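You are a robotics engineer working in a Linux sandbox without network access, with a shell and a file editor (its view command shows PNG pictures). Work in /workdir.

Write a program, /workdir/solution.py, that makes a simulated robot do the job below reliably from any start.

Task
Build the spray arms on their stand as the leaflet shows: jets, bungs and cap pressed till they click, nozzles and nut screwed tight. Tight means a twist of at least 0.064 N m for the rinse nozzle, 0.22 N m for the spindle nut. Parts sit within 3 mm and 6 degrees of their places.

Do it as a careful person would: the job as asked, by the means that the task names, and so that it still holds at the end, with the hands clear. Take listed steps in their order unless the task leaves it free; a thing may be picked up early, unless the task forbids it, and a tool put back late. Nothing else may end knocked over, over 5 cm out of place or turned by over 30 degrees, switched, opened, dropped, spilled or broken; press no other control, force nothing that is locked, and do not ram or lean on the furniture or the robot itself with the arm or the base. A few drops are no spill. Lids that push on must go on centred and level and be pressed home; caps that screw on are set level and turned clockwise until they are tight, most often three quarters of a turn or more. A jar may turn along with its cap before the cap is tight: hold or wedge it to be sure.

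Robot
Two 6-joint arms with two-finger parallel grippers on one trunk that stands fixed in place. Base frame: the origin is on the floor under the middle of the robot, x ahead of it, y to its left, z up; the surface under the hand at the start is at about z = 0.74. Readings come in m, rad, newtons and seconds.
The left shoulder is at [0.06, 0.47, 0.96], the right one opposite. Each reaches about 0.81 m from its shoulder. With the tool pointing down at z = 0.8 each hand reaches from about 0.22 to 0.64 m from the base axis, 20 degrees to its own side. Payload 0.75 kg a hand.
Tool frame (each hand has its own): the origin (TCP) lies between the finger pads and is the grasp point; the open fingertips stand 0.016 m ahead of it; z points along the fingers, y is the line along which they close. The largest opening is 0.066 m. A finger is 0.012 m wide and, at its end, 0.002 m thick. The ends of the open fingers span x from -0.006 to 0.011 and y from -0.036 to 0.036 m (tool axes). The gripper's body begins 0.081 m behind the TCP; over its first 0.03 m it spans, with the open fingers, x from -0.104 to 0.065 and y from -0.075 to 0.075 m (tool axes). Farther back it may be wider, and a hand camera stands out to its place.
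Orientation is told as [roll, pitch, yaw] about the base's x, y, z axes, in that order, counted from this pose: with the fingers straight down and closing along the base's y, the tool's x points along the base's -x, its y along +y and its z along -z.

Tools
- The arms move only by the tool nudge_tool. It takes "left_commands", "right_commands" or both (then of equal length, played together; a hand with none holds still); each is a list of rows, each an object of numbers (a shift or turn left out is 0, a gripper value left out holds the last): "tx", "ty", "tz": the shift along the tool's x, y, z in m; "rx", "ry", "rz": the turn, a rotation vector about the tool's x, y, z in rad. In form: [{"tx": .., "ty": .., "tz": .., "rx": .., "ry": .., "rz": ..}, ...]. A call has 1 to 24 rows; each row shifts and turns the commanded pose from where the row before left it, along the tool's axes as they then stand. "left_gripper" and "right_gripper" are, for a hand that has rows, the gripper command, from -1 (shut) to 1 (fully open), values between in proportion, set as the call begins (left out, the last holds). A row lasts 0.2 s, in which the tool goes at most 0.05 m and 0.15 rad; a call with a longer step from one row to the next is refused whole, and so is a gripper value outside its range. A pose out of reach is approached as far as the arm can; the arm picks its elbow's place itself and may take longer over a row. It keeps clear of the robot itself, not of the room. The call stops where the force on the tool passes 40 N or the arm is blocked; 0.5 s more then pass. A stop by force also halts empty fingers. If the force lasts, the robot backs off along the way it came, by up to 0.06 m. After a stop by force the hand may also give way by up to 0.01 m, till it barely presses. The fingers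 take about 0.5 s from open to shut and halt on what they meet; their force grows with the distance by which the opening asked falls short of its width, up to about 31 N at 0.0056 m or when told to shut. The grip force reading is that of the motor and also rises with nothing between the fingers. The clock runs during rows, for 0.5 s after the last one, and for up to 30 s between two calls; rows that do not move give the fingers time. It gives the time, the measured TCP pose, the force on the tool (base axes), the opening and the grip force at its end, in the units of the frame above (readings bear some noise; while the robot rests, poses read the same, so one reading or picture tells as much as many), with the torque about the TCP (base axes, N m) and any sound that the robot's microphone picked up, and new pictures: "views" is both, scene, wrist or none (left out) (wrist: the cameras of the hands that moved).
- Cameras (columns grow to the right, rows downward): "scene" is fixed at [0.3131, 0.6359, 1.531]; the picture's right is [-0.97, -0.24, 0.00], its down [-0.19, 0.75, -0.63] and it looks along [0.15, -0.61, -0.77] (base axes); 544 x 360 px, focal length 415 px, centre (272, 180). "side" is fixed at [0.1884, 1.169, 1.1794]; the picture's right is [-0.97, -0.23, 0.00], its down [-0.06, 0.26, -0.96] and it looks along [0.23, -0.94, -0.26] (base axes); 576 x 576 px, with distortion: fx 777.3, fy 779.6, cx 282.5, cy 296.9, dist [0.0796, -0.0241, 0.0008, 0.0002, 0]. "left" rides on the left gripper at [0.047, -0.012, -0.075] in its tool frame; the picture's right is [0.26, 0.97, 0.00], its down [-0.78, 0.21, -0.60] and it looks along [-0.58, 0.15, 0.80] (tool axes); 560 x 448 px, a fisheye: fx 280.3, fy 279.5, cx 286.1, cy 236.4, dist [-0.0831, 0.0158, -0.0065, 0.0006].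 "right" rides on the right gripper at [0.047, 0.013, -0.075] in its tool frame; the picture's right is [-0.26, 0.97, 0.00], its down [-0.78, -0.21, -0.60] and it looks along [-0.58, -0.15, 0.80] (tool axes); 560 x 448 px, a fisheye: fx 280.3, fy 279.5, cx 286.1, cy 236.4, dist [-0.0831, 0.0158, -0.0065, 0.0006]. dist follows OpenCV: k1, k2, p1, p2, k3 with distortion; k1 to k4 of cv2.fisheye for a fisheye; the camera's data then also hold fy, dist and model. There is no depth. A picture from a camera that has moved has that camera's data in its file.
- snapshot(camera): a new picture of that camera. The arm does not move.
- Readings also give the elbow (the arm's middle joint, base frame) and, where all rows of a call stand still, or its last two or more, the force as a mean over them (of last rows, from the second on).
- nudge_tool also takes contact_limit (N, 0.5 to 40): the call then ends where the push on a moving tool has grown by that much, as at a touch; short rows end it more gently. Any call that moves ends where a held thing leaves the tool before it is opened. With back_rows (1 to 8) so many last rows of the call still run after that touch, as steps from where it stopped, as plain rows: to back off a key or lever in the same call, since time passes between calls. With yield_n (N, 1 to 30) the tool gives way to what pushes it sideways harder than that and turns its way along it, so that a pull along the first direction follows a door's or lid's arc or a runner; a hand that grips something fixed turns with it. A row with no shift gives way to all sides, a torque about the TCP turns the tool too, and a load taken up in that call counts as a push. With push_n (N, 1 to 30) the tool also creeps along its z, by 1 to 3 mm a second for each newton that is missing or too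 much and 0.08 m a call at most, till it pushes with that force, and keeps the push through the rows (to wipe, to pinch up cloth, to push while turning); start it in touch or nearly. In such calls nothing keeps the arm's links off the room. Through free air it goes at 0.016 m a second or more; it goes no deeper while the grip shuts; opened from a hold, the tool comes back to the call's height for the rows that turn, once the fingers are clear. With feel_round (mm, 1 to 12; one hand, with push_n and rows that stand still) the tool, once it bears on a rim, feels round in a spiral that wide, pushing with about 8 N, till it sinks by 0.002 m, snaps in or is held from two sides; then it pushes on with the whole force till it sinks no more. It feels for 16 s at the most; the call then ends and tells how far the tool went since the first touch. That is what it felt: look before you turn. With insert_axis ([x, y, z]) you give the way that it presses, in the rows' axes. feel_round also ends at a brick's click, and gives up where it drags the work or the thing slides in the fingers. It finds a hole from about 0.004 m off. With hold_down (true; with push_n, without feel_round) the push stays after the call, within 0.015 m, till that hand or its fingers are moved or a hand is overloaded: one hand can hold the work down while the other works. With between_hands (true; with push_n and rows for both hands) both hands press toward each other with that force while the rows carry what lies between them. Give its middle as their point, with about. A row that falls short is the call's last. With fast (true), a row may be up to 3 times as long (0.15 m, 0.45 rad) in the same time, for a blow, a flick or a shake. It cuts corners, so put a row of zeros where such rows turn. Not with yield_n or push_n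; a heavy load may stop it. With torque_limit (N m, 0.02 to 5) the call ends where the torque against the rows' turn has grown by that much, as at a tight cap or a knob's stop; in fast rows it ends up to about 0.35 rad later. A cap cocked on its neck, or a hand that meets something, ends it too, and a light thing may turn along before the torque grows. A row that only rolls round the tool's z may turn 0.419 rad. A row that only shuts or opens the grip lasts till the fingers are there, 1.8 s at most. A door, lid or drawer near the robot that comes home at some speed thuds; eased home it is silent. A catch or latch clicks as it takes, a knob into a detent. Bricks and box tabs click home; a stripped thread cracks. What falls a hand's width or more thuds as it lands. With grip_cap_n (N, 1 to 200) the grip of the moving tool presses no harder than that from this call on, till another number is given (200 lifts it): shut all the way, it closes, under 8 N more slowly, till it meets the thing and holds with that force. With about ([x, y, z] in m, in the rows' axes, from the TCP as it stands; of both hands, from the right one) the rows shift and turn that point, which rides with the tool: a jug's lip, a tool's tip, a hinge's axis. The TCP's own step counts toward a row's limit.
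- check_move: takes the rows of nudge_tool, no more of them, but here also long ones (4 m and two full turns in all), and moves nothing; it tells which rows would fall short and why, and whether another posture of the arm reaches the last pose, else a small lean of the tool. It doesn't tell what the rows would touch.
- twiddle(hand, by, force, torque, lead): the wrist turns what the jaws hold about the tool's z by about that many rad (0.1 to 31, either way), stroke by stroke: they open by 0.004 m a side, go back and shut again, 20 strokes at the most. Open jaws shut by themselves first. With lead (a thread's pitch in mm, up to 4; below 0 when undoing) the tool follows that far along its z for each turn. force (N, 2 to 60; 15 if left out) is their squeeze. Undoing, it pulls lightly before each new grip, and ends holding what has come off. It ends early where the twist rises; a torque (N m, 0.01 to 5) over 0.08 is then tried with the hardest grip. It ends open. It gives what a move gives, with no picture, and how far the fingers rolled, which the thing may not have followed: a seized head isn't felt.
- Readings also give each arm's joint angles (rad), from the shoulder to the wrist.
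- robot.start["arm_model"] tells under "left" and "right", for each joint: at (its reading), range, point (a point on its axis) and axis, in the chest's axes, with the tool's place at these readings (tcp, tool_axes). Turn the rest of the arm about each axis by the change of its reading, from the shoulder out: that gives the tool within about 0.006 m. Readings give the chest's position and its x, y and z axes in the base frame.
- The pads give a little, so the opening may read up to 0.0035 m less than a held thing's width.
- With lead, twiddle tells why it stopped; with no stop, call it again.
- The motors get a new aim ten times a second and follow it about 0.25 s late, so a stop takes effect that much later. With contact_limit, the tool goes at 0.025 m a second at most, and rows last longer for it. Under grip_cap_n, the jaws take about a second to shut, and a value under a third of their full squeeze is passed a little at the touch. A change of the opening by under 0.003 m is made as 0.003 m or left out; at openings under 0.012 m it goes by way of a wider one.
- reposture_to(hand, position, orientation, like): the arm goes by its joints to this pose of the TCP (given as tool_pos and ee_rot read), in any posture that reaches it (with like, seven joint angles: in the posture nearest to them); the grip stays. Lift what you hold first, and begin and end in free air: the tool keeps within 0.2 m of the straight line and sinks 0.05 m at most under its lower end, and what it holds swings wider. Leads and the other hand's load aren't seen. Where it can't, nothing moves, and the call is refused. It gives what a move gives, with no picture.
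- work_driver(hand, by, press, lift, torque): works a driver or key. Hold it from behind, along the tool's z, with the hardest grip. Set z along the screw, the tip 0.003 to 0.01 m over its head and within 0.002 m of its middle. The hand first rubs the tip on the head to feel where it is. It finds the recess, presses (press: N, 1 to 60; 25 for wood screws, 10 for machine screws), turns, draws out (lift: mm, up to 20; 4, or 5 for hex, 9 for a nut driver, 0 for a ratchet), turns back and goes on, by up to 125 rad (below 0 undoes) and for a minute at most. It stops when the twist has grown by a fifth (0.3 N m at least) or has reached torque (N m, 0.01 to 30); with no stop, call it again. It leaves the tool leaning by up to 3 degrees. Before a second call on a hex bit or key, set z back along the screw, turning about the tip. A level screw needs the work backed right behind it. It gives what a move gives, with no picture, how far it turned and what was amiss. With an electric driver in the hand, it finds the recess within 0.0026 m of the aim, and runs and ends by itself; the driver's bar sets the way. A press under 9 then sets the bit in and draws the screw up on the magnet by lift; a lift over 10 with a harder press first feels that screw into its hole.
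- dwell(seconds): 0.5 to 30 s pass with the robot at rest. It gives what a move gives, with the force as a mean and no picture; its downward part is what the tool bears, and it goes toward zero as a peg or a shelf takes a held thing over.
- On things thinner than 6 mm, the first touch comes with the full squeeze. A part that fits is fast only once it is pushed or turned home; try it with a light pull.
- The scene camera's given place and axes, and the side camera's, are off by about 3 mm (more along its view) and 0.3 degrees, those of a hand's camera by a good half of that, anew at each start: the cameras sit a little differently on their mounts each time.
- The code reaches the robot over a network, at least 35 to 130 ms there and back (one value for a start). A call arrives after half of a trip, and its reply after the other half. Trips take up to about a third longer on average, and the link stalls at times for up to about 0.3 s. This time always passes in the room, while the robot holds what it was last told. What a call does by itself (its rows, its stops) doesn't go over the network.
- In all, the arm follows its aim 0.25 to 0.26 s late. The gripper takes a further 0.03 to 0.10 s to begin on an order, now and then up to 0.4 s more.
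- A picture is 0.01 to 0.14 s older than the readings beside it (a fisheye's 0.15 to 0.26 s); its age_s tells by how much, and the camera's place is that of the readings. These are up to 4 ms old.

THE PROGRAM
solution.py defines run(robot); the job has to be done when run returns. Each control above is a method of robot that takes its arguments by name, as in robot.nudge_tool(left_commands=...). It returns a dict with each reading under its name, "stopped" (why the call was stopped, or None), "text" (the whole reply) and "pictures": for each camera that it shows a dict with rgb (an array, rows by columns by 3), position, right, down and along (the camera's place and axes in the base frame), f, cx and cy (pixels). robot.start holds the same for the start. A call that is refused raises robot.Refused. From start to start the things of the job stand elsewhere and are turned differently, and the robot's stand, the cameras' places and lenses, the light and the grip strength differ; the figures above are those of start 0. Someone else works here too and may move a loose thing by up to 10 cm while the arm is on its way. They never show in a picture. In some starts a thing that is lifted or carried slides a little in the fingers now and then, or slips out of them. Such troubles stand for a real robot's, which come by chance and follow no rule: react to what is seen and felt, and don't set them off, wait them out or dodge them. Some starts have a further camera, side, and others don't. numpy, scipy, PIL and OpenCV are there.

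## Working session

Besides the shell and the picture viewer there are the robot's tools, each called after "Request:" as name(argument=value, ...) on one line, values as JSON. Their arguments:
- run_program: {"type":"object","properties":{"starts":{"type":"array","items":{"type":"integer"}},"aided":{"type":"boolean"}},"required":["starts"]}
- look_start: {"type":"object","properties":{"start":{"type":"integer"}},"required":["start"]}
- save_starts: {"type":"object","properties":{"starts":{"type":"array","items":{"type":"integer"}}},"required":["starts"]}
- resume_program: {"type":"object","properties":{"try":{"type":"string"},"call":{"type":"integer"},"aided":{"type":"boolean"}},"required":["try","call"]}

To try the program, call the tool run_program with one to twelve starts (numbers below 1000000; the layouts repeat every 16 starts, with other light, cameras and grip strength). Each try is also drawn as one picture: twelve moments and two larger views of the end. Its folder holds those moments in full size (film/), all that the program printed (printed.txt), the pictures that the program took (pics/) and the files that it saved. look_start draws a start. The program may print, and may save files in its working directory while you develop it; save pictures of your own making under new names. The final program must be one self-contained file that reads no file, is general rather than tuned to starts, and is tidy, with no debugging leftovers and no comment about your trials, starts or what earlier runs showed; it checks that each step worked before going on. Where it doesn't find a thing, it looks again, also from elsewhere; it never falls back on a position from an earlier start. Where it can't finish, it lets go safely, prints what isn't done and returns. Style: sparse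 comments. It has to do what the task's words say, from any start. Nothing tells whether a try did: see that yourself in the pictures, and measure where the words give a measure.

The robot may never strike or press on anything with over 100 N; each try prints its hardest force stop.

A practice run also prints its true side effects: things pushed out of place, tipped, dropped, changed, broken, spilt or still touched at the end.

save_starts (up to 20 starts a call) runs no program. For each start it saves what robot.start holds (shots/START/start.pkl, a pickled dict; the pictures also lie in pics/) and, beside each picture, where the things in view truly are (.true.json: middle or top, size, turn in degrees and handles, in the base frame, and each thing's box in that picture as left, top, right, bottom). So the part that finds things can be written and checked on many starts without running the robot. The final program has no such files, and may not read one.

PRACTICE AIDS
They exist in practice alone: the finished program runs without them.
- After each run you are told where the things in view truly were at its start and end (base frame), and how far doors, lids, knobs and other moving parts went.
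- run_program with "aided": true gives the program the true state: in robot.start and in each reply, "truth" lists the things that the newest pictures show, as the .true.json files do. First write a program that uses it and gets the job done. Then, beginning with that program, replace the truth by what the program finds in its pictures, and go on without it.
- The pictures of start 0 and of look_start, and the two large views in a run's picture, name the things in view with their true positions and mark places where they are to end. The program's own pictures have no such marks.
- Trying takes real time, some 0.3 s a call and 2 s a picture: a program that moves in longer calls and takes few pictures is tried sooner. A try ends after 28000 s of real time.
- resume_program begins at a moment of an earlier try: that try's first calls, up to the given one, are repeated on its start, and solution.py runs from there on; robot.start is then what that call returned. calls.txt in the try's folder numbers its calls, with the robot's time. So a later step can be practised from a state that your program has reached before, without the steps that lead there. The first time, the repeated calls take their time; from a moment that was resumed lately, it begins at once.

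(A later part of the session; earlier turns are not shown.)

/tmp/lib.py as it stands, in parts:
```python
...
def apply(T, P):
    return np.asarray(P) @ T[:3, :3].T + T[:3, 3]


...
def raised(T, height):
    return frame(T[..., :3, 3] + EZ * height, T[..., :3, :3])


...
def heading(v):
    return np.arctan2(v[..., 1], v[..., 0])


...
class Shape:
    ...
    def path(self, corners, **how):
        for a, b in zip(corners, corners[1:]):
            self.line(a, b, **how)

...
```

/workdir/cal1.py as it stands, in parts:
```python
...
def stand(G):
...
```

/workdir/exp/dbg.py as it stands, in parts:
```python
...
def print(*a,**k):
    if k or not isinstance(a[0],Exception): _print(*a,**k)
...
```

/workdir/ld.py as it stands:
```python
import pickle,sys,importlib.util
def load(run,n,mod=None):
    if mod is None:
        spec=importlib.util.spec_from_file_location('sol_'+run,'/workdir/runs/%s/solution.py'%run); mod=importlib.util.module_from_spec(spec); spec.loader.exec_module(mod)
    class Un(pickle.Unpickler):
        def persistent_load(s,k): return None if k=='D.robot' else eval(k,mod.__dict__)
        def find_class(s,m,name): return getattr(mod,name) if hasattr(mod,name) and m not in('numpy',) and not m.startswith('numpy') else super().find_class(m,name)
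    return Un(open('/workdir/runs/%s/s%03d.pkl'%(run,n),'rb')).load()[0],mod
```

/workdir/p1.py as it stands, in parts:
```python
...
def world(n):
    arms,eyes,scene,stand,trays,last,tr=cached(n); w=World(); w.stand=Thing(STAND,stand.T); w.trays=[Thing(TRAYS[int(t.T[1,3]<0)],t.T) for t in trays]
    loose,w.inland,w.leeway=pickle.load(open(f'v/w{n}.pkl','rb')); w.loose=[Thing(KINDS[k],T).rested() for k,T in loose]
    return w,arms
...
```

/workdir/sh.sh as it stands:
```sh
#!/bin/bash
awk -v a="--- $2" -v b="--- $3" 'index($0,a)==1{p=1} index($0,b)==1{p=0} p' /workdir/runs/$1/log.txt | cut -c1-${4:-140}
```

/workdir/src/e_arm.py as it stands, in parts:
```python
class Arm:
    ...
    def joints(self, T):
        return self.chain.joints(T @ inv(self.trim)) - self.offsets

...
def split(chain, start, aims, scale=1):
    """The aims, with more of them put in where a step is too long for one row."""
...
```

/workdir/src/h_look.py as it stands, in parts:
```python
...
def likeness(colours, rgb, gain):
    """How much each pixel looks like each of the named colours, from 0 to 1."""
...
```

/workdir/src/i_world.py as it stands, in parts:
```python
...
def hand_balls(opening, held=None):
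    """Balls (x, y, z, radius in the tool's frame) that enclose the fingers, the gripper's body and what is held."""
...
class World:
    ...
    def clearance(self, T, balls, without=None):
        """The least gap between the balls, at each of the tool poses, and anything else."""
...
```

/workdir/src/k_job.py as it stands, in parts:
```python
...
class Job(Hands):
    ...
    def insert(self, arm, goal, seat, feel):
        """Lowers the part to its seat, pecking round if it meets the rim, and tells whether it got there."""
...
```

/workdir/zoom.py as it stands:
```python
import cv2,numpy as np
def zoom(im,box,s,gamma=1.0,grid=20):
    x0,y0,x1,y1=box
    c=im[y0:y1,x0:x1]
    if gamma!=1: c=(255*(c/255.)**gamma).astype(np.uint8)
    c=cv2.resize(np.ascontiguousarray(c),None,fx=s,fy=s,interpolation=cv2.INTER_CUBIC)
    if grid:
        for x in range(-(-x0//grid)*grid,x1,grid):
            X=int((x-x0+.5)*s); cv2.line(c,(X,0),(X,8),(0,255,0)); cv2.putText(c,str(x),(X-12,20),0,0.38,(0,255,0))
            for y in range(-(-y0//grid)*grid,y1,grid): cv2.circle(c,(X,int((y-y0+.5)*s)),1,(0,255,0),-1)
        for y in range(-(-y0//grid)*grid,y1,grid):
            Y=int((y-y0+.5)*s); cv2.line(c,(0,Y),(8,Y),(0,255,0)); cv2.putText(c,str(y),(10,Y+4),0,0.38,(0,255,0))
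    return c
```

```bash
cd /workdir && cat > /tmp/a.py <<'E'
import sys; sys.path.insert(0,'/workdir')
from ld import load
import cv2,numpy as np
np.set_printoptions(precision=3,suppress=True)
j,m=load('028_start5',3)
print([a.gain for a in j.arms])
for f,pts in (('062',[(270,130),(298,140),(195,165),(220,175),(466,100-448+448)]),('064',[(225,65),(305,140)])):
    im=cv2.imread('runs/028_start5/pics/%s_right.png'%f)[:,:,::-1].astype(np.float32)
    for u,v in pts:
        rgb=im[v-1:v+2,u-1:u+2].mean((0,1)); l=np.log((rgb+8)*j.arms[1].gain); print(f,rgb,'r-b %.3f red %.3f yellow %.3f g %.2f'%(l[0]-l[2],l[0]-l[1],l[1]-l[2],l[1]), m.likeness(['white','grey'],rgb[None],j.arms[1].gain))
for s in (0,2,3,4,5,7,8,10,12,15):
    j,m=load('028_start%d'%s,3,m); print(s,[a.gain for a in j.arms],[ (t.trust) for t in j.world.loose if t.kind is m.RING or t.kind is m.SPACER])
E
python3 /tmp/a.py; cat c3.py; cat dev.py | head -60; ls v | head -40
```

```text
[array([0.9, 1. , 1. ], dtype=float32), array([0.9, 0.9, 1. ], dtype=float32)]
062 [232.9 239.1 241.8] r-b -0.132 red -0.053 yellow -0.079 g 5.42 [array([0.5], dtype=float32), array([0.5], dtype=float32)]
062 [233.1 236.4 236.7] r-b -0.110 red -0.041 yellow -0.069 g 5.41 [array([0.4], dtype=float32), array([0.4], dtype=float32)]
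062 [233.4 237.7 238.7] r-b -0.117 red -0.045 yellow -0.073 g 5.42 [array([0.4], dtype=float32), array([0.4], dtype=float32)]
062 [234.9 240.3 243.2] r-b -0.129 red -0.049 yellow -0.080 g 5.43 [array([0.6], dtype=float32), array([0.6], dtype=float32)]
062 [152.9 159.7 155.3] r-b -0.111 red -0.069 yellow -0.042 g 5.03 [array([0.], dtype=float32), array([0.], dtype=float32)]
064 [221.  225.2 220.8] r-b -0.095 red -0.046 yellow -0.049 g 5.36 [array([0.1], dtype=float32), array([0.1], dtype=float32)]
064 [225.2 230.3 232.3] r-b -0.126 red -0.049 yellow -0.077 g 5.38 [array([0.1], dtype=float32), array([0.1], dtype=float32)]
0 [array([1.3, 1.3, 1.2], dtype=float32), array([1., 1., 1.], dtype=float32)] [1, 1, 1]
2 [array([1.1, 1.1, 1.1], dtype=float32), array([0.8, 0.9, 0.9], dtype=float32)] [1, 1, 1]
3 [array([1.4, 1.4, 1.4], dtype=float32), array([1.1, 1.1, 1.2], dtype=float32)] [1, 1, 1]
4 [array([1.2, 1.3, 1.3], dtype=float32), array([1. , 1.1, 1.1], dtype=float32)] [1, 1, 1]
5 [array([0.9, 1. , 1. ], dtype=float32), array([0.9, 0.9, 1. ], dtype=float32)] [0, 1]
7 [array([1.2, 1.3, 1.3], dtype=float32), array([1.1, 1.1, 1.1], dtype=float32)] [1, 1, 1]
8 [array([1.2, 1.2, 1.1], dtype=float32), array([0.8, 0.9, 0.9], dtype=float32)] [1, 1, 1]
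10 [array([1.1, 1.1, 1.1], dtype=float32), array([1.1, 1.1, 1. ], dtype=float32)] [1, 1, 1]
12 [array([1.1, 1.1, 1.1], dtype=float32), array([0.9, 0.9, 0.9], dtype=float32)] [1, 1, 1]
15 [array([1. , 1. , 1.1], dtype=float32), array([0.9, 0.9, 0.9], dtype=float32)] [1, 1, 1]
from dev import *
def prep(n):
    arms,eyes,scene,stand,trays,last,tr=cached(n); w=World()
    stand.kind=STAND; w.stand=stand
    for t in trays: t.kind=TRAYS[int(t.T[1,3]<0)]
    w.trays=trays
    for a in arms:
        E=[e for e in eyes if e.arm is a]; g=colour_gain(E[1:],stand)
        for e in E: e.gain=g
    return arms,eyes,w,tr
if __name__=='__main__':
  for n in map(int,sys.argv[1:]):
    t0=time.time(); arms,eyes,w,tr=prep(n)
    off=w.stand.T[:3,3]-[t for t in tr if 'stand' in t['name']][0]['centre']; off[2]=0
    w.map_table(eyes); w.find_parts(eyes); out={}
    for p in w.loose:
        kind=p.kind; c=p.middle; tilt=np.arccos(p.T[2,2])/DEG
        m=[t for t in tr if kind.name.split()[0] in t['name'] and norm((c-off-t['centre'])[:2])<.014]
        bad=m and abs(m[0]['tilt']-tilt)>20
        out.setdefault(kind,[]).append(('%d/%d'%(p.fit.share*100,p.fit.cover*10) if hasattr(p,'fit') else '')+('' if tilt<8 else 't%d'%tilt)+('' if m else '?')+('BAD%d'%m[0]['tilt'] if bad else ''))
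    print(n,'%.0fs'%(time.time()-t0),len(w.loose),' '.join(k.name[:3]+':'+','.join(v) for k,v in out.items()),flush=True)
    for p in w.loose: p.__dict__.pop('fit',0)
    im=ortho(eyes,.752,.2,.85,-.62,.62,.002,0); P=np.stack(np.meshgrid(np.arange(.2,.85,.002),np.arange(.62,-.62,-.002)),-1)
    im[np.abs(w.lookup(w.inland,P))<.005]=(0,200,0); im[np.abs(w.lookup(w.leeway,P))<.005]=(0,0,255)
    for p in w.loose:
        c=((p.middle[:2]-(.2,.62))/(.002,-.002)).astype(int); cv2.circle(im,tuple(c.tolist()),int(p.kind.width/.004)+3,(255,0,255),1)
    cv2.imwrite(f'v/o{n}.png',np.rot90(im))
    pickle.dump(([(p.kind.name,p.T) for p in w.loose],w.inland,w.leeway),open(f'v/w{n}.pkl','wb'))
import glob,pickle,time,sys
for _f in sorted(glob.glob('/workdir/src/[a-y]*.py')): exec(compile(open(_f).read(),_f,'exec'))
from mont import mont
from zoom import zoom
np.set_printoptions(precision=3,suppress=True,linewidth=200)
RUNS={n:f'runs/024_start{16+n}' for n in range(11)}
RUNS.update({n:f'runs/025_start{16+n}' for n in range(11,16)}); RUNS[17]='runs/025_start1'
class Fake:
    def __init__(s,start): s.start=start
def load(n):
    D=pickle.load(open(f'/workdir/{RUNS[n]}/D.pkl','rb')); rb=Fake(D[0][2]); arms=[Arm(rb,h) for h in('left','right')]; eyes=[]
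    for a in arms:
        e=[a.eye()]; a.take([r for t,h,r in D if t=='park' and h==a.side][0]); e.append(a.eye()); fit_mount(a,e)
        for x in e: x.mask(a.fingers(x.opening)); x.T=a.pose_at(x.q)@a.mount
        a.first=e
    for t,h,r in D:
        if t=='view': a=arms[h=='right']; a.take(r); eyes.append(a.eye())
    return D,rb,arms,eyes
def truths(D):
    out={}
    for t,h,r in D:
        for x in r.get('truth',[]): out[(x['name'],tuple(np.round(x['centre'],2)))]=x
    return list(out.values())
def draw(fit,s=2,box=None,gamma=0.7,eye=None):
    eye=eye or fit.sights[0].eye
    im=eye.rgb[:,:,::-1].astype(np.uint8).copy()
    pts=[]
    for g in fit.sights:
        if g.eye is eye and g.select(fit.x):
            uv=g.pixels(fit.x); o,st=eye.crossings(uv,g.normal,2); hit=((np.abs(o)<1)&(st>5)).any(1); pts+=list(zip(uv,hit))
    if box is None:
        U=np.array([p[0] for p in pts]) if pts else np.array([[0,0],[560,448]]); box=(*np.maximum(U.min(0)-15,0).astype(int),*np.minimum(U.max(0)+15,eye.size).astype(int))
    if s>20: s=s/max(box[2]-box[0],box[3]-box[1])
    im[(eye.room>0)&(eye.room<1.2)]=(255,128,0)
    c=zoom(im,box,s,gamma,0)
    for uv,hit in pts: cv2.circle(c,tuple(np.round((uv-box[:2]+.5)*s*4-2).astype(int)),4,(0,230,0) if hit else (0,0,255),-1,cv2.LINE_AA,2)
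    return c
def bundle(shape_fn,G,free,fits,reaches=(4,3,3,2,2,1.5),which=0,gp=3.0):
    """refine geometry dict G (mm) over fits; sight `which` of each fit uses shape_fn(G)"""
    G=dict(G); n=len(free)
    for reach in reaches:
        sh=shape_fn(G); alt=[shape_fn({**G,k:G[k]+0.01}) for k in free]; data=[]
        for f in fits:
            ss=f.sights if which is None else [f.sights[which]]
            for s in ss: s.shape=sh
            f.refine((reach,))
            rows=[]
            for s in ss:
                if not s.select(f.x): continue
                T=s.pose(f.x); o=inv(T)[:3,3]; P0=sh.edges(o)[0]
                idx=np.array([np.argmin(norm(P0-p,axis=1)) for p in s.P])
                uv,J=s.slopes(f.x,f.steps); J=np.einsum('ij,ijk->ik',s.normal,J)
                Jg=[]
                for a in alt:
                    Pa=a.edges(o)[0]
                    Jg.append(((s.eye.pixels(apply(T,Pa[idx]))-uv)*s.normal).sum(1)/0.01 if len(Pa)==len(P0) else np.zeros(len(idx)))
                rows.append((J,np.array(Jg).T,s.weight,*s.eye.crossings(uv,s.normal,reach)))
            if rows: data.append([np.concatenate(p) for p in zip(*rows)]+[np.linalg.inv(f.prior),np.zeros(len(f.x)),f.x.copy()])
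        dg=np.zeros(n)
        for scale in np.geomspace(.7*reach,max(.2*reach,.45),5):
a.png
a.txt
body.pkl
cal0.pkl
cal1.pkl
cal10.pkl
cal11.pkl
cal12.pkl
cal13.pkl
cal14.pkl
cal15.pkl
cal17.pkl
cal2.pkl
cal3.pkl
cal4.pkl
cal5.pkl
cal6.pkl
cal7.pkl
cal8.pkl
cal9.pkl
fr.png
o.png
o0.png
o1.png
o10.png
o11.png
o12.png
o13.png
o14.png
o15.png
o17.png
o2.png
o3.png
o4.png
o5.png
o6.png
o7.png
o8.png
o9.png
p1a.txt
```

```bash
cd /workdir && cat > tw.py <<'E'
import sys,re,glob
# twist sequences of each screw action
for d in sorted(glob.glob('runs/%s_start*'%sys.argv[1]),key=lambda s:int(s.split('start')[1])):
    L=open(d+'/log.txt').read().split('\n'); out=None; n=0
    for l in L+['--- s']:
        if l.startswith('--- s'):
            if out and n<int(sys.argv[2]): print(d[9:],out[:330])
            n+=bool(out); out=None
        elif l.startswith('screw'): out=l.split('  @')[0][11:]
        elif out is not None:
            s=l.strip()
            if s.startswith('-> ['): out+=' '+s[3:]
            if s.startswith('twist'):
                v=[float(x) for x in s[s.rindex('[')+1:-1].split()]; dd=(v[0]**2+v[1]**2)**.5
                out+=' %d'%round(float(s.split()[1])*100)+('(%d)'%dd if dd>3 else '')
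            if s.startswith('grip') and float(s.split()[1])>25 and ('nozzle' in out or float(s.split()[1])>40): out+='|'
            if s.startswith('!!'): out+=' !!'+s[10:40]
            if s.startswith('=>'): out+=' => '+' '.join(s.split()[4:7])
E
python3 tw.py 028 5
```

```text
start0 nozzle x-118 z6 [R,0.175,3.84,-1.57] -4 7 5 2| -3 -12 -3 -5| 6 7 -2 0| 4 26| 26| 23| 18(3)| 16| 16| 27(3)| 24(3)| => True proud 0.0
start0 nozzle x-58 z6 [R,0,3.84,-1.75] 7 8 4 3| -1 -5 4 1| 2 2 5 1| 2 25 27| 20| 18(3)| 18| 22| 22| 18| => True proud 0.0
start0 nozzle x118 z6 [R,0.0873,1.92,-0.524] 10 10| 7 2| 6 5| 7 -4| 5 2| 2 2| 2 2| 7 20| 32| 32| 30| 28| 40| 24 27| 30| => True proud 0.0
start0 nozzle x58 z6 [R,0,3.67,-1.92] -8 7 -4 -1| -3 4 1 7| 9 6 7 3| 5 28| 23| 24| 21(3)| 28| 25| 23| => True proud 0.0
start0 nut x0 z92 [R,0,3.84,-1.75] 10 9 8 14| 6 8 5 8| -1 6 4 6| 6 9 5 3| -4 6 4 5| 4 4 -3 4| 3 7 36| 36| 43| => True proud 0.0
start2 nozzle x118 z6 [R,-0.175,1.57,-1.57] 3 12 0| 5 3 4| 5 1(3) 3| 4 -3 9| 8 19 0| 1 6| 18| 14| 15| 23| 23(3)| 15| 18| => True proud 0.0
start2 nozzle x58 z6 [R,0,4.01,-1.75] 4 1 -2 -2| -3 0 5 -6| 0 -1 0 -7| 10 25| 27| 35| 27 33| 23(3)| 30| 34| 22 30(4)| => True proud 0.0
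start2 nozzle x-118 z6 [L,0.262,0.175,-1.75] -6 0| 7 0| 7 0| 5 -5| 7 -2| -4 -1| 8 -1| -1 -10| 2 4| 16 22| 41| 13 27| 30| 28| 29(3)| 27| => False proud 0.4
start2 nozzle x-118 z6 [L,0.349,0.349,-1.92] 22 13(3)| 17| 9| 14| 16| 11| 9| 14| 7| => True proud 0.0
start2 nozzle x-58 z6 [L,0,8.2,2.62] -3 -1 4 2| -1 -2 0 -3| -4 0 -2 -4| -3| 16(4)| 11(3)| 18(8)| 9(8)| 8(9)| 9(9)| 19(9)| => True proud 0.0
start3 nozzle x-118 z6 [R,0,3.67,-2.09] -1 2 6 9| 2 8 8 7| 1 6 9 11| 11| 26| 24(3)| 31| 24| 16(4)| 18(3)| => True proud 0.0
start3 nozzle x-58 z6 [R,0,3.67,-1.92] 0 -1 -1 -1| 4 3 4 -2| -4 -3 -6 -4| 5| 13| 17| 15| 8| 9| 14| => True proud 0.0
start3 nozzle x118 z6 [L,0,8.38,2.62] -1 1 -2 1| 1 4 9 6| -2 7 -2 1| 18 27 16(4)| 34(3)| 26 24(3)| 36(3)| 24(4) 32(4)| 34(3)| 26 34| => True proud 0.0
start3 nozzle x58 z6 [L,0,8.2,2.62] 6 2 7 9| 1 2 2 4| 2 2 -2 2| 2 10| 23(3)| 25(5)| 12| 21(3)| 14(3)| 16(3)| => True proud 0.0
start3 nut x0 z92 [R,0,3.67,-1.92] 7 11 9 10| 13 4 9 6| 0 1 5 6| 9 6 1 8| 3 7 5 9| 2 6 5 6| 6 5 28| !! the right arm fell short: sto
start4 nozzle x-58 z6 [R,0,3.67,-1.92] 7 4 0 -1| -6 3 0 1| 9 -3 0 1| 0| 15(3)| 6(3)| 15| 12| 11| 14| => True proud 0.0
start4 nozzle x58 z6 [R,0,3.84,-1.75] 1 8 1 6| 3 0 0 4| -3 3 2 -2| -1| 9| 15| 16(3)| 12(3)| 18| 14| => True proud 0.0
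start4 nozzle x118 z6 [L,0,8.2,2.62] -2 -6 0 -10| -4 0 3 -5| 1 3 -4 -3| -6 20| 26| 31| 23| 23(3)| 21| 27| => True proud 0.0
start4 nozzle x-118 z6 [R,0,3.49,-2.09] 5 4 4 9| 0 0 2 0| 0 -3 4 3| -1 36| 19 23| 19| 17| 25| 28| 26| => True proud 0.0
start4 nut x0 z92 [R,0,3.84,-1.92] 9 15 11 2| 12 14 12 9| 3 12 5 13| 3 5 4 7| 4 6 4 0| 6 9 0 7| 6 9| 32| !! the right arm fell short: sto
start5 nozzle x-118 z6 [R,0,3.67,-1.92] 10 0 6 -2| 7 2 6 12| 7 1 -3 4| 8| 16| 21| 20| 16| 23| 16| => True proud 0.0
start5 nozzle x-58 z6 [R,0,3.67,-1.92] 0 6 4 2| -4 2 -9 0| 0 2 4 4| -4| 26| 27| 25| 18| 25| 29| => True proud 0.0
start5 nozzle x118 z6 [L,0,8.38,2.62] 4 3 1 7| -4 1 2 9| -1 1 -1 3| 14 32 35(3)| 22 19| 18| 15| 16(3)| 10| 18| => True proud 0.0
start5 nozzle x58 z6 [L,0,8.2,2.62] 4 2 -2 4| -7 -1 -1 -3| 1 2 2 5| -3| 9| 10(4)| 10(4)| 12(4)| 12(4)| 20(7)| => True proud 0.0
start5 nut x0 z92 [L,0,8.2,2.44] 10 2 -1 1| 7 2 0 6| 7 5 3 8| 0 0 6 7| 5 8 7 4| 2 8 -1 5| -1 6| 22| 19(4)| 18| 32(4)| 30(4)| 32(3)| => True proud 0.0
start7 nozzle x-58 z6 [R,0,3.67,-2.09] 0 -1 1 0| -4 -5 0 -6| -5 -6 -8 -5| 12| 19(4)| 15(3)| 15(5)| 18(3)| 22(3)| 7(7)| => True proud 0.0
start7 nozzle x-118 z6 [R,0,3.67,-1.92] 5 8 1 8| -2 -2 8 -9| -4 2 9 0| 0| 15| 11| 7| 16| 23| 11| => True proud 0.0
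start7 nozzle x58 z6 [R,0.436,1.75,-0.349] 1 -4| 0 -11| -4 -6| 7 -8| 4 2| -7 -3| -1 1| 2 -4| -4 3| 10 2| 16| 12| 5| 10| 8| 11| => False proud 0.1
start7 nozzle x58 z6 [R,0.436,1.75,-0.349] 20| 7| 17| 14| -2| 19| 28| 27| 25| => True proud 0.0
start7 nozzle x118 z6 [R,0.524,1.22,0] -7 -3| 2 -5| -8 -3| -9 -11| -9 -8| -12 -6| -6 -1| -5 -6| -6 -3| 3 -11| 7 3| 1 -3| -3 -9| -1 -9| -3 -3| 14| => False proud 0.2
start8 nozzle x-58 z6 [R,0,3.67,-1.92] 4 -4 4 8| -2 5 -1 4| 6 4 5 4| 3| 26| 19| 19| 21| !! the right arm fell short: sto|
start8 nozzle x-58 z6 [R,0,3.32,-1.92] 22 16(3) 14(11) !! the right arm fell short: sto
start8 nozzle x-58 z6 [R,0,2.97,-1.92] 23 13(4) !! the right arm fell short: sto
start8 nozzle x-58 z6 [R,0,2.62,-1.92] 19 22(6) !! the right arm fell short: sto
start8 nozzle x-58 z6 [R,0,2.27,-1.92] 28 17(7) !! the right arm fell short: sto
start10 nozzle x-118 z6 [R,0,4.01,-1.75] 2 5 0 6| 8 10 3 6| 6 7 8 6| 21 24| 24(6)| 17(7)| 24(6)| 19(8)| 17(7)| 17(6)| => True proud 0.0
start10 nozzle x-58 z6 [R,0,3.84,-1.75] -2 8 10 3| -2 6 1 3| 0 2 1 3| 2 16| 21(4)| 19(4)| 19(4)| 24| 18(3)| 13(3)| 23| => True proud 0.0
start10 nozzle x58 z6 [R,0.524,1.75,-0.175] 1 -8| 4 -3| 1 8| 2 -3| -12 -6| 10 -6| -12 -1| -14 -5| -6 -2| 0 17| 17| 13| 20| 26| 20| 23| => False proud 0.1
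start10 nozzle x58 z6 [R,0.524,1.75,-0.175] 35| 23 12| 13| 18| 30| 11| 14| -1| 18| => True proud 0.0
start10 nozzle x118 z6 [R,0.698,1.57,0] -3 -6| 4 2| 22 8| 18 2| 6 0| 2 -3| 16 -5| -4 -7| 5 -6| 3 9(3)| -2 2| 10 27| 18| 7| 10| 2| => False proud 0.0
start12 nozzle x-58 z6 [R,0,3.84,-1.75] 2 3 -3 6| 5 9 6 5| 2 6 3 5| -5| 17| 19(3)| 16(3)| 25(3)| 19(3)| 19(3)| => True proud 0.0
start12 nozzle x-118 z6 [R,0,1.92,-1.57] 11 9 0| 4 4 3| 5 4 4| 0 -6 8| -5 0 6| 9 26 21| 15(3)| 22| 18| 13| 15| 18| 15| 17| => True proud 0.0
start12 nozzle x58 z6 [R,0.262,2.27,-0.524] -5 -5 -8| 7 7 2| -9 -4 -7| -3 -4 -1| 7 5 0| 4 -5 0| 1 24| 17| 12| 18| 16| 22| 12| 28| => True proud 0.0
start12 nozzle x118 z6 [R,0.436,1.75,-0.175] -3 -11| -12 -2| 5 -3| -4 -8| 2 -5| 0 2| -4 -7| -2 -4| -4 -3| -3 12| 22| 15| 11| 6| 20| 0| => False proud 0.2
start12 nozzle x118 z6 [R,0.436,1.75,-0.175] 17 10| 24| 17| 3| 13| 12| 16| 17| 20| => True proud 0.0
start15 nozzle x118 z6 [R,0,3.84,-1.92] 8 -2 0 0| -2 -4 -9 -5| -6 4 -6 0| 19 6 13(3)| 21| 23| 21| 23(4)| 14| 24| => True proud 0.0
start15 nozzle x58 z6 [R,0,3.67,-1.92] 2 6 4 4| -2 4 6 -1| -2 -2 -1 1| 1| 20| 17| 22| 20| 22| 26| => True proud 0.0
start15 nozzle x-58 z6 [R,0,3.49,-2.09] -2 5 2 -3| 6 4 4 2| -2 -1 1 1| 0 30| !! the right arm fell short: sto
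start15 nozzle x-58 z6 [R,0,3.14,-2.09] 30 25(3) !! the right arm fell short: sto
start15 nozzle x-58 z6 [R,0,2.79,-2.09] 27 26(3) !! the right arm fell short: sto
```

```bash
cd /workdir && ./sh.sh 028_start7 s008 s009 150 | head -60; echo; ./sh.sh 028_start12 s010 s011 150 | head -50; grep -h -A3 "^screw goal nut" -A8 runs/028_start*/log.txt | grep "grip 29" | head
```

```text
--- s008 call 138 t 325 cpu 41
pick L jet(365,214,756 t0 h0 tr1) 65  @138 325s
  fit#36 pick 0.95 55 [-2.  -0.3 -0.2 -2.2 16.8 -0. ] 
  settle [-0.2  1.2  0.1] [ 0.  -0.8  2. ] [ 0.3  0.7 -0.7]
  grip 5.0 w13.6 g25 F[-2.  1.  2.]
  fit#37 check_held 0.91 40 [ 0.3  0.   0.3  1.8 14.   1.3] 
  -> True [364,224,799 y70 t-35] cost 0.9
place L goal jet x40 z10  @145 344s
  fit#38 check_held 0.91 39 [-0.5  0.1  0.8  2.   1.   1.4] 
  fit#39 fit_stand 0.83 291 [ 0.9 -0.1  0.2  0.5  1.3 -0.8 -0.  -0.9  1. ] [-0.1 -0.  -0.4 -4.8]
  insert L goal jet x40 z10 [459,-87,781 y-94 t0] False  @146 350s
    settle [-2.1  0.3 -0.4] [-2.1 -2.4 -1.3] [-1.5  0.1  0. ]
    lead [ 2.9 -2.3 -5.5] w13.6 g25 F[-6.  6.  4.]
    sunk [2.2 4.6 6.5]
    settle [-1.5  1.  -0.3] [-0.8 -0.6 -2.4] [-1.1 -0.1 -0.6]
    lead [ 1.9 -1.7 -6.1] w13.6 g25 F[-4.  6.  7.]
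    sunk [1.4 3.1 6.5]
    settle [-1.3  0.6  1. ] [-0.9  0.6 -1.5] [-1.3 -1.  -0.3]
    lead [ 1.4 -1.9 -5.8] w13.6 g25 F[-3.  6.  6.]
    sunk [0.8 2.9 6.5]
    settle [-1.6 -1.1 -0.7] [-1.5 -2.1 -1.4] [-1.4 -0.1 -0.1]
    lead [ 1.1 -0.9 -5.6] w13.6 g26 F[-5.  7.  7.]
    sunk [0.6 2.3 6.5]
    -> False [-2.7  0.1 14.8] [459,-75,822 y-264 t-34] w13.6 g25 F[ 9. -6. -4.]
  fit#40 check_held 0.93 39 [-0.   0.   0.1  0.6  5.7  0.4] 
  fit#41 fit_stand 0.79 207 [ 0.3  0.1  0.3 -0.2 -0.6 -0.7  0.1 -0.3  1.3] [ 0.  -0.2 -0.2 -3.9]
  insert L goal jet x40 z10 [459,-87,782 y-94 t0] False  @164 382s
    settle [  7.8  16.  -23.4] [  7.9  15.7 -23. ] [  7.9  15.8 -23.2]
    lead [ 2.5 -4.4 -1.8] w13.6 g25 F[-12.   6.  36.]
    sunk [20.8 -3.8 33.4]
    settle [ 11.7  14.4 -24.1] [ 11.4  14.6 -23.7] [ 11.2  15.6 -23.6]
    heard None stopped stopped in row 3 (left hand): the force on the tool passed its limit at 40 N (the readings are from after the stop); the comman
    !! Trouble the left arm fell short: stopped in row 3 (left hand): the force on the tool passed its limit at 40 N (the readings are from after the 
recover   @172 398s
  set_down L [78]  @174 400s
    fit#42 check_held 0.86 38 [-0.4  0.1  0.7  1.6 -7.   1.1] 
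    settle [-0.3 -0.2 -0.1]
    grip 23.1 w23.6 g0 F[-2.  1.  1.]

--- s010 call 187 t 387 cpu 42
pick L jet(386,260,751 t90 h-150 tr2) 10  @187 387s
  fit#40 pick 0.92 74 [ -1.9  -1.   -0.8  36.5 -62.6  -6.6] 
  settle [-0.7  2.1  0.6] [-0.4  0.9 -0.3]
  grip 5.0 w13.9 g22 F[-1.  1.  2.]
  fit#41 check_held 0.76 41 [ 0.2  0.  -0.4  3.1 11.  -3.7] 
  -> True [370,251,788 y-150 t-40] cost 1.3
place L goal jet x40 z10  @193 405s
  fit#42 check_held 0.43 23 [-1.7  0.2 -1.4 -0.2 32.3  0.2] 
  fit#43 check_held 0.60 32 [ -5.4   0.1 -12.5  -4.1  27.    5. ] 
  fit#44 fit_stand 0.84 249 [ 0.4 -0.5 -0.7 -3.7  2.7 -1.7 -0.5 -0.4  4.6] [-0.3 -0.  -1.7 -9.1]
  insert L goal jet x40 z10 [382,-47,781 y-99 t0] False  @195 413s
    settle [-1.1  3.3 -8.1] [-0.1  3.8 -7.8] [-0.7  3.9 -7.4]
    lead [ 3.8 -5.5 -1. ] w13.9 g22 F[-7.  9. 22.]
    sunk [ 8.7  5.8 18.3]
    settle [-1.7  3.9 -6.7] [-0.1  2.  -6.7] [-0.5  2.3 -6.7]
    lead [ 2.7 -4.6 -1.6] w13.9 g22 F[-10.  10.  29.]
    sunk [ 6.4  4.2 17. ]
    settle [-0.   1.7 -5.3] [ 0.7  2.  -4.3] [ 1.1  2.2 -4. ]
    lead [ 0.2 -3.1 -5.6] w13.9 g22 F[-13.  14.  30.]
    sunk [ 5.4 -0.1 10.4]
    settle [ 3.3 -1.1  1.4] [ 3.2 -0.8  1.4] [3.2 0.1 1.5]
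    heard None stopped stopped in row 3 (left hand): the force on the tool passed its limit at 42 N (the readings are from after the stop); the comman
    !! Trouble the left arm fell short: stopped in row 3 (left hand): the force on the tool passed its limit at 42 N (the readings are from after the 
recover   @211 441s
  set_down L [78]  @213 443s
    fit#45 check_held 0.58 31 [ 1.8 -0.3  0.7  1.  30.9 -3. ] 
    fit#46 check_held 0.59 33 [  1.9  -0.3   0.7   4.9  34.7 -16.6] 
    settle [ 0.9 -0.1  0.4]
    grip 23.4 w23.8 g0 F[-2. -1.  1.]
  grip 29.0 w32.3 g19 F[-0. -2.  7.]
  grip 29.0 w32.3 g19 F[-1.  1.  5.]
  grip 29.0 w33.0 g22 F[-2.  1. 11.]
  grip 29.0 w32.7 g13 F[ 0. -1.  4.]
  grip 29.0 w32.7 g18 F[-4.  4.  2.]
  grip 29.0 w32.4 g20 F[-3.  3.  4.]
  grip 29.0 w32.9 g18 F[-4.  6.  4.]
  grip 29.0 w32.4 g20 F[-4.  6.  3.]
  grip 29.0 w32.7 g20 F[-5.  7. -0.]
  grip 29.0 w32.9 g18 F[-5.  6.  0.]
```

```bash
cd /workdir && sed -i 's/^import sys,cv2,numpy as np/import sys,cv2,numpy as np\ndef mont(*a): pass\nif __name__!="__main__": raise ImportError/' mont.py; cp mont.py /tmp/mm.py; cat > mm.py <<'E'
import sys,cv2,numpy as np
out=sys.argv[1]; cols=int(sys.argv[2]); ims=[]; W,H=(560,448) if any('png' in f for f in sys.argv[3:]) else (400,400)
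for f in sys.argv[3:]:
    im=cv2.imread(f if f.startswith('/') or f.startswith('runs') else 'runs/'+f)
    if im is None: print('no',f); continue
    s=min(W/im.shape[1],H/im.shape[0]); im=cv2.resize(im,None,fx=s,fy=s)[:H,:W]; c=np.zeros((H,W,3),np.uint8); c[:im.shape[0],:im.shape[1]]=im
    cv2.putText(c,f[-32:],(4,14),0,.5,(0,255,255),1); ims.append(c)
while len(ims)%cols: ims.append(ims[0]*0)
cv2.imwrite(out,np.vstack([np.hstack(ims[i:i+cols]) for i in range(0,len(ims),cols)]))
E
cat > mont.py <<'E'
import cv2,numpy as np
def mont(ims,cols,out):
    H=max(i.shape[0] for i in ims); W=max(i.shape[1] for i in ims); ims=[np.pad(i,((0,H-i.shape[0]),(0,W-i.shape[1]),(0,0))) for i in ims]
    while len(ims)%cols: ims.append(ims[0]*0)
    cv2.imwrite(out,np.vstack([np.hstack(ims[i:i+cols]) for i in range(0,len(ims),cols)]))
E
ls runs/028_start12/pics/2[0-3]*png runs/028_start7/pics/1[5-9]*png | sed 's/.*start//' | tr '\n' ' '
cat > /tmp/a.py <<'E'
import sys; sys.path.insert(0,'/workdir')
from ld import load
import numpy as np
np.set_printoptions(precision=3,suppress=True)
j,m=load('028_start7',9); w=j.world
j8,_=load('028_start7',8,m)
print('stand',w.stand.T[:3,3],m.heading(w.stand.T[:3,0])/m.DEG)
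for T in w.mishaps:
    print(T[:3,3],'z',T[:3,2],'x',T[:3,0]); B=m.hand_balls(.023)
    for dz in (0,-.01,-.02):
        U=m.raised(T,dz); c=[w.clearance(U[None],b[None])[0] for b in B]; k=np.argmin(c); print(dz,c[k],B[k],m.apply(U,B[k,:3]))
    print(j.arms[0].joints(T))
E
python3 /tmp/a.py
```

```text
12/pics/209_left.png 12/pics/211_left.png 12/pics/215_left.png 12/pics/216_left.png 12/pics/221_left.png 12/pics/222_left.png 12/pics/224_left.png 12/pics/229_left.png 12/pics/231_left.png 7/pics/154_left.png 7/pics/155_left.png 7/pics/159_left.png 7/pics/161_left.png 7/pics/169_left.png 7/pics/172_left.png 7/pics/177_left.png 7/pics/178_left.png 7/pics/198_left.png stand [ 0.5 -0.   0.7] -93.8119191901362
[ 0.5 -0.1  0.8] z [ 0.1 -0.6 -0.8] x [ 0.1 -0.8  0.6]
0 0.00453311569390759 [-0. -0. -0.  0.] [ 0.5 -0.   0.8]
-0.01 0.004111615975183804 [-0.  -0.  -0.1  0. ] [ 0.5 -0.   0.9]
-0.02 0.004111615975183804 [-0.  -0.  -0.1  0. ] [ 0.5 -0.   0.8]
[-0.8  1.3  0.5 -0.4  0.9 -2.4]
[ 0.5 -0.1  0.8] z [ 0.1 -0.6 -0.8] x [ 0.1 -0.8  0.6]
0 0.003816360823867394 [-0. -0. -0.  0.] [ 0.5 -0.   0.8]
-0.01 0.0034682621038608 [-0.  -0.  -0.1  0. ] [ 0.5 -0.   0.9]
-0.02 0.003449047083590267 [-0.  -0.  -0.1  0. ] [ 0.5 -0.   0.8]
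[-0.8  1.2  0.5 -0.4  0.9 -2.4]
```

```bash
cd /workdir && python3 mm.py /tmp/m.png 3 028_start7/pics/{161,169,178}_left.png 028_start12/pics/{215,221,222}_left.png; sed -i 's/^j,m=load(.028_start7.,9); w=j.world/j,m=load("028_start7",9); w=j.world; np.set_printoptions(precision=3,suppress=True)/' /tmp/a.py; python3 /tmp/a.py
```

```text
stand [ 0.463 -0.047  0.74 ] -93.8119191901362
[ 0.46  -0.077  0.827] z [ 0.056 -0.561 -0.826] x [ 0.088 -0.821  0.564]
0 0.00453311569390759 [-0.013 -0.026 -0.034  0.01 ] [ 0.483 -0.045  0.847]
-0.01 0.004111615975183804 [-0.001 -0.026 -0.052  0.011] [ 0.483 -0.045  0.859]
-0.02 0.004111615975183804 [-0.001 -0.026 -0.052  0.011] [ 0.483 -0.045  0.849]
[-0.829  1.251  0.535 -0.448  0.904 -2.401]
[ 0.459 -0.077  0.827] z [ 0.054 -0.56  -0.826] x [ 0.091 -0.822  0.563]
0 0.003816360823867394 [-0.013 -0.026 -0.034  0.01 ] [ 0.482 -0.045  0.848]
-0.01 0.0034682621038608 [-0.001 -0.026 -0.052  0.011] [ 0.483 -0.045  0.86 ]
-0.02 0.003449047083590267 [-0.001 -0.026 -0.052  0.011] [ 0.483 -0.045  0.85 ]
[-0.83   1.247  0.537 -0.448  0.906 -2.404]
```

View /tmp/m.png

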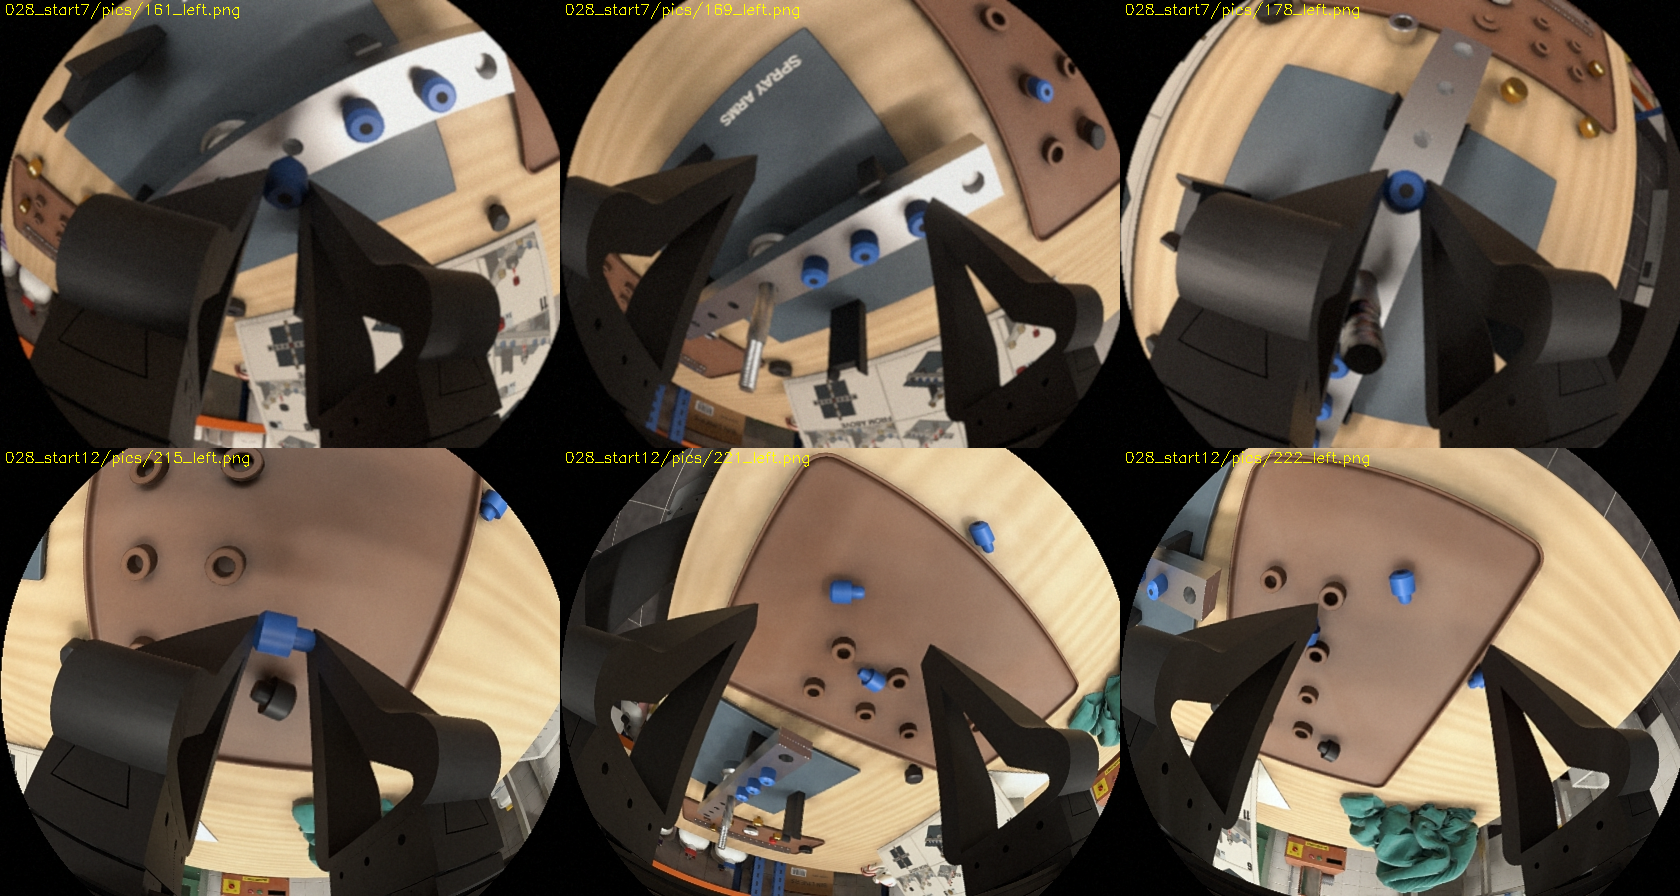

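```bash
cd /workdir && ls runs/028_start12/f04*; python3 mm.py /tmp/m.png 3 028_start12/pics/{231,229}_left.png 028_start12/f04{2,3,5,6}_check_held.jpg; ls runs/028_start12/pics/2[3-6]*png; grep -h "check_held" runs/028_start*/log.txt | awk '{print int($3*10)/10}' | sort | uniq -c
```

```text
runs/028_start12/f042_check_held.jpg
runs/028_start12/f043_check_held.jpg
runs/028_start12/f045_check_held.jpg
runs/028_start12/f046_check_held.jpg
runs/028_start12/pics/231_left.png
runs/028_start12/pics/253_left.png
runs/028_start12/pics/257_left.png
runs/028_start12/pics/258_left.png
runs/028_start12/pics/259_left.png
runs/028_start12/pics/263_left.png
runs/028_start12/pics/265_left.png
      9 0.4
      4 0.5
     26 0.6
     83 0.7
    201 0.8
    164 0.9
      4 1
```

View /tmp/m.png

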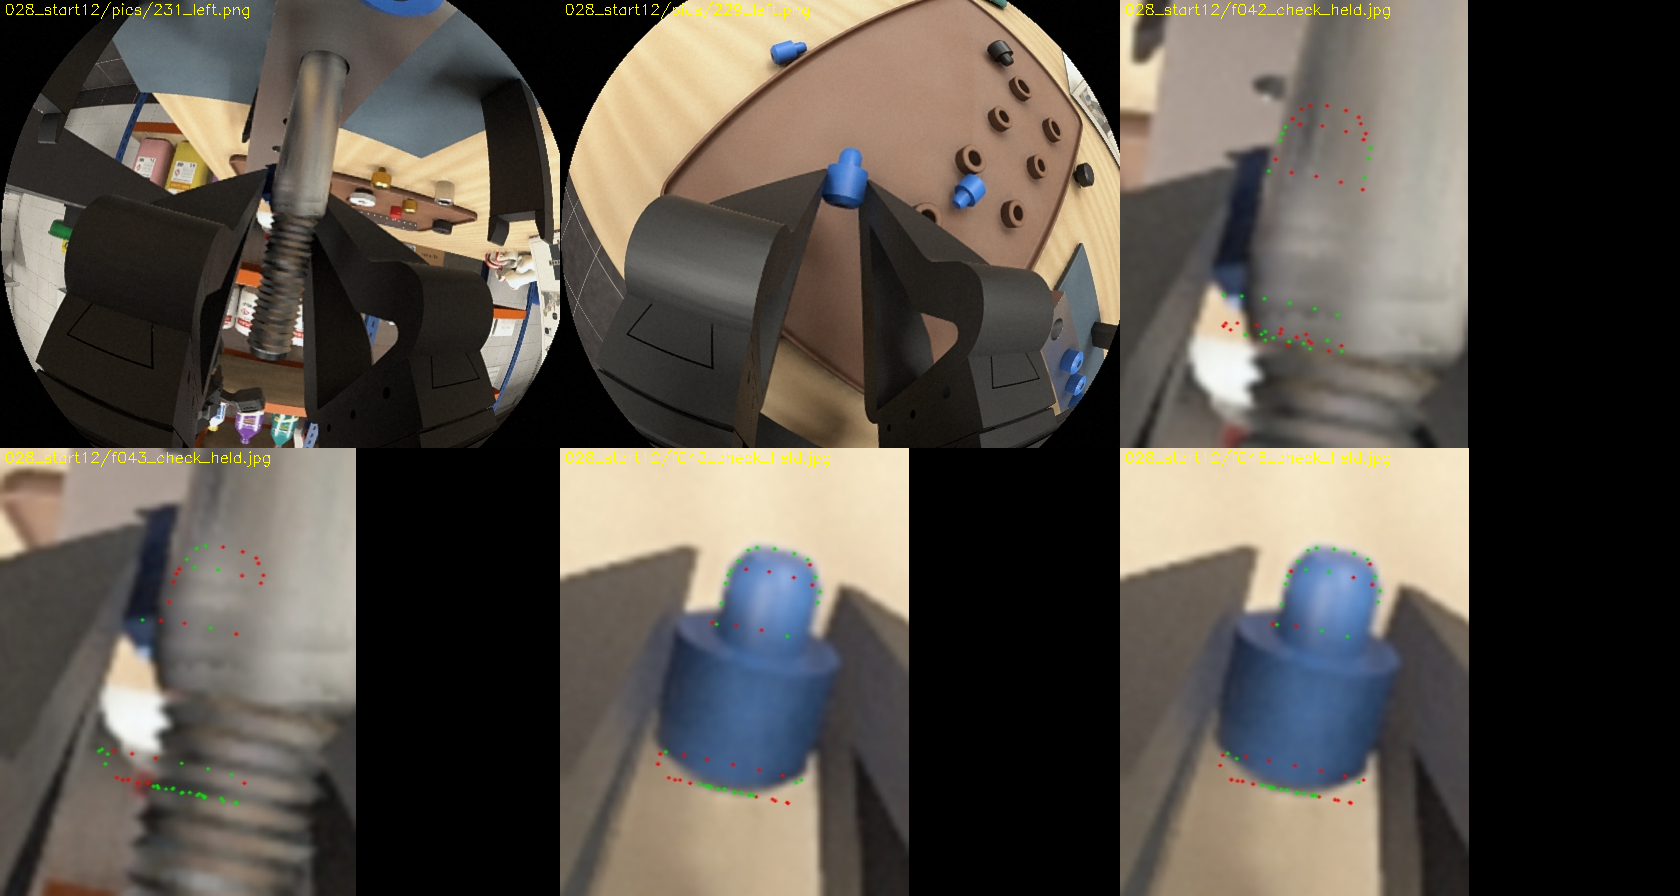

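```bash
cd /workdir && cat > /tmp/a.py <<'E'
import glob,re,numpy as np
S=[]
for f in glob.glob('runs/028_start*/log.txt'):
    act=''
    for l in open(f):
        if l.startswith('--- s'): s=l.split()[1]
        elif l[0]!=' ': act=l[:24]
        if l.strip().startswith('settle') and 'ok' not in l:
            v=[np.array(x.split(),float) for x in re.findall(r'\[([^\]]*)\]',l)]; S.append((v,f[9:16],s,act))
for k in range(4):
    M=np.array([v[k] for v,*_ in S if len(v)>k]); print(k,len(M),'xy pct',np.percentile(np.hypot(M[:,0],M[:,1]),[50,90,99]).round(1),'z pct',np.percentile(M[:,2],[1,10,50,90,99]).round(1))
for v,*r in S:
    if min(x[2] for x in v)<-4: print(r,[x.tolist() for x in v])
E
python3 /tmp/a.py
```

```text
0 836 xy pct [1.3 2.6 4. ] z pct [-6.1 -2.2 -0.4  0.7  2.1]
1 544 xy pct [1.  2.  3.2] z pct [-4.7 -1.5 -0.3  0.9  2.1]
2 281 xy pct [1.  1.9 3.4] z pct [-6.8 -1.6 -0.3  0.8  2.1]
3 35 xy pct [0.8 2.2 2.6] z pct [-2.6 -1.3 -0.1  0.8  3. ]
['start7/', 's008', 'place L goal jet x40 z10'] [[7.8, 16.0, -23.4], [7.9, 15.7, -23.0], [7.9, 15.8, -23.2]]
['start7/', 's008', 'place L goal jet x40 z10'] [[11.7, 14.4, -24.1], [11.4, 14.6, -23.7], [11.2, 15.6, -23.6]]
['start7/', 's026', 'place R goal nozzle x58 '] [[-2.2, -1.3, -3.4], [-0.1, -1.2, -4.1], [-1.0, -0.6, -2.5]]
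['start7/', 's027', 'screw goal nozzle x58 z6'] [[-1.8, -1.9, -9.2], [-0.5, -0.7, -1.3]]
['start15', 's029', 'screw goal nozzle x-58 z'] [[-1.2, -3.6, -4.9], [-0.1, -0.3, -1.0]]
['start15', 's040', 'screw goal nozzle x-118 '] [[-1.8, -1.0, -6.0], [-0.3, -1.2, -3.1], [-1.1, -1.8, -1.2]]
['start12', 's010', 'place L goal jet x40 z10'] [[-1.1, 3.3, -8.1], [-0.1, 3.8, -7.8], [-0.7, 3.9, -7.4]]
['start12', 's010', 'place L goal jet x40 z10'] [[-1.7, 3.9, -6.7], [-0.1, 2.0, -6.7], [-0.5, 2.3, -6.7]]
['start12', 's010', 'place L goal jet x40 z10'] [[-0.0, 1.7, -5.3], [0.7, 2.0, -4.3], [1.1, 2.2, -4.0]]
['start12', 's016', 'pick L jet(439,208,751 t'] [[1.0, -0.0, -0.6], [-1.2, 1.2, -5.2], [1.1, 1.0, 0.1], [0.5, 0.4, 0.7]]
['start12', 's031', 'screw goal nozzle x118 z'] [[-1.6, -2.1, -4.7], [0.9, 0.4, 0.2]]
['start12', 's035', 'place R goal cap x0 z111'] [[-1.5, -1.7, -4.9], [-0.6, -1.2, -1.9], [-0.3, -0.5, -0.5]]
['start10', 's027', 'screw goal nozzle x118 z'] [[-1.0, -1.0, -4.1], [0.1, -1.3, -0.3]]
['start10', 's028', 'screw goal nozzle x118 z'] [[-1.0, -3.1, -7.1], [0.8, -1.5, -4.1], [0.2, -0.6, -2.7]]
['start10', 's032', 'screw goal nut x0 z92  @'] [[-0.2, 0.2, -2.3], [-2.0, 1.9, -1.3], [-0.8, 1.9, -5.7]]
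['start8/', 's034', 'place R goal narrow arm '] [[-2.3, -3.1, -7.8], [-0.7, -0.7, 0.7], [-0.7, 2.3, 1.8]]
['start8/', 's039', 'screw goal nozzle x-58 z'] [[-1.1, -3.9, -6.1], [-1.2, -1.1, -1.3], [-0.0, -0.9, -1.2]]
['start8/', 's056', 'pick R nozzle(460,-184,7'] [[0.5, 1.5, 1.7], [-0.6, 0.1, -5.0], [-1.6, -0.4, -5.1], [1.0, 2.0, 4.1]]
['start2/', 's020', 'screw goal nozzle x118 z'] [[-1.1, -2.6, -6.2], [1.6, 0.4, -1.0], [-0.3, -0.7, -1.3]]
['start2/', 's032', 'place R goal ring x0 z84'] [[-0.5, -3.5, -5.9], [-0.8, -0.2, -1.3]]
['start2/', 's039', 'screw goal nut x0 z92  @'] [[-3.2, 1.3, -4.2], [-0.2, -0.0, 2.1], [1.0, -0.3, -0.5]]
['start4/', 's016', 'place L goal bung x136 z'] [[-1.2, 1.9, -5.1], [-1.6, 0.8, -1.4], [-0.6, -0.3, -1.5]]
```

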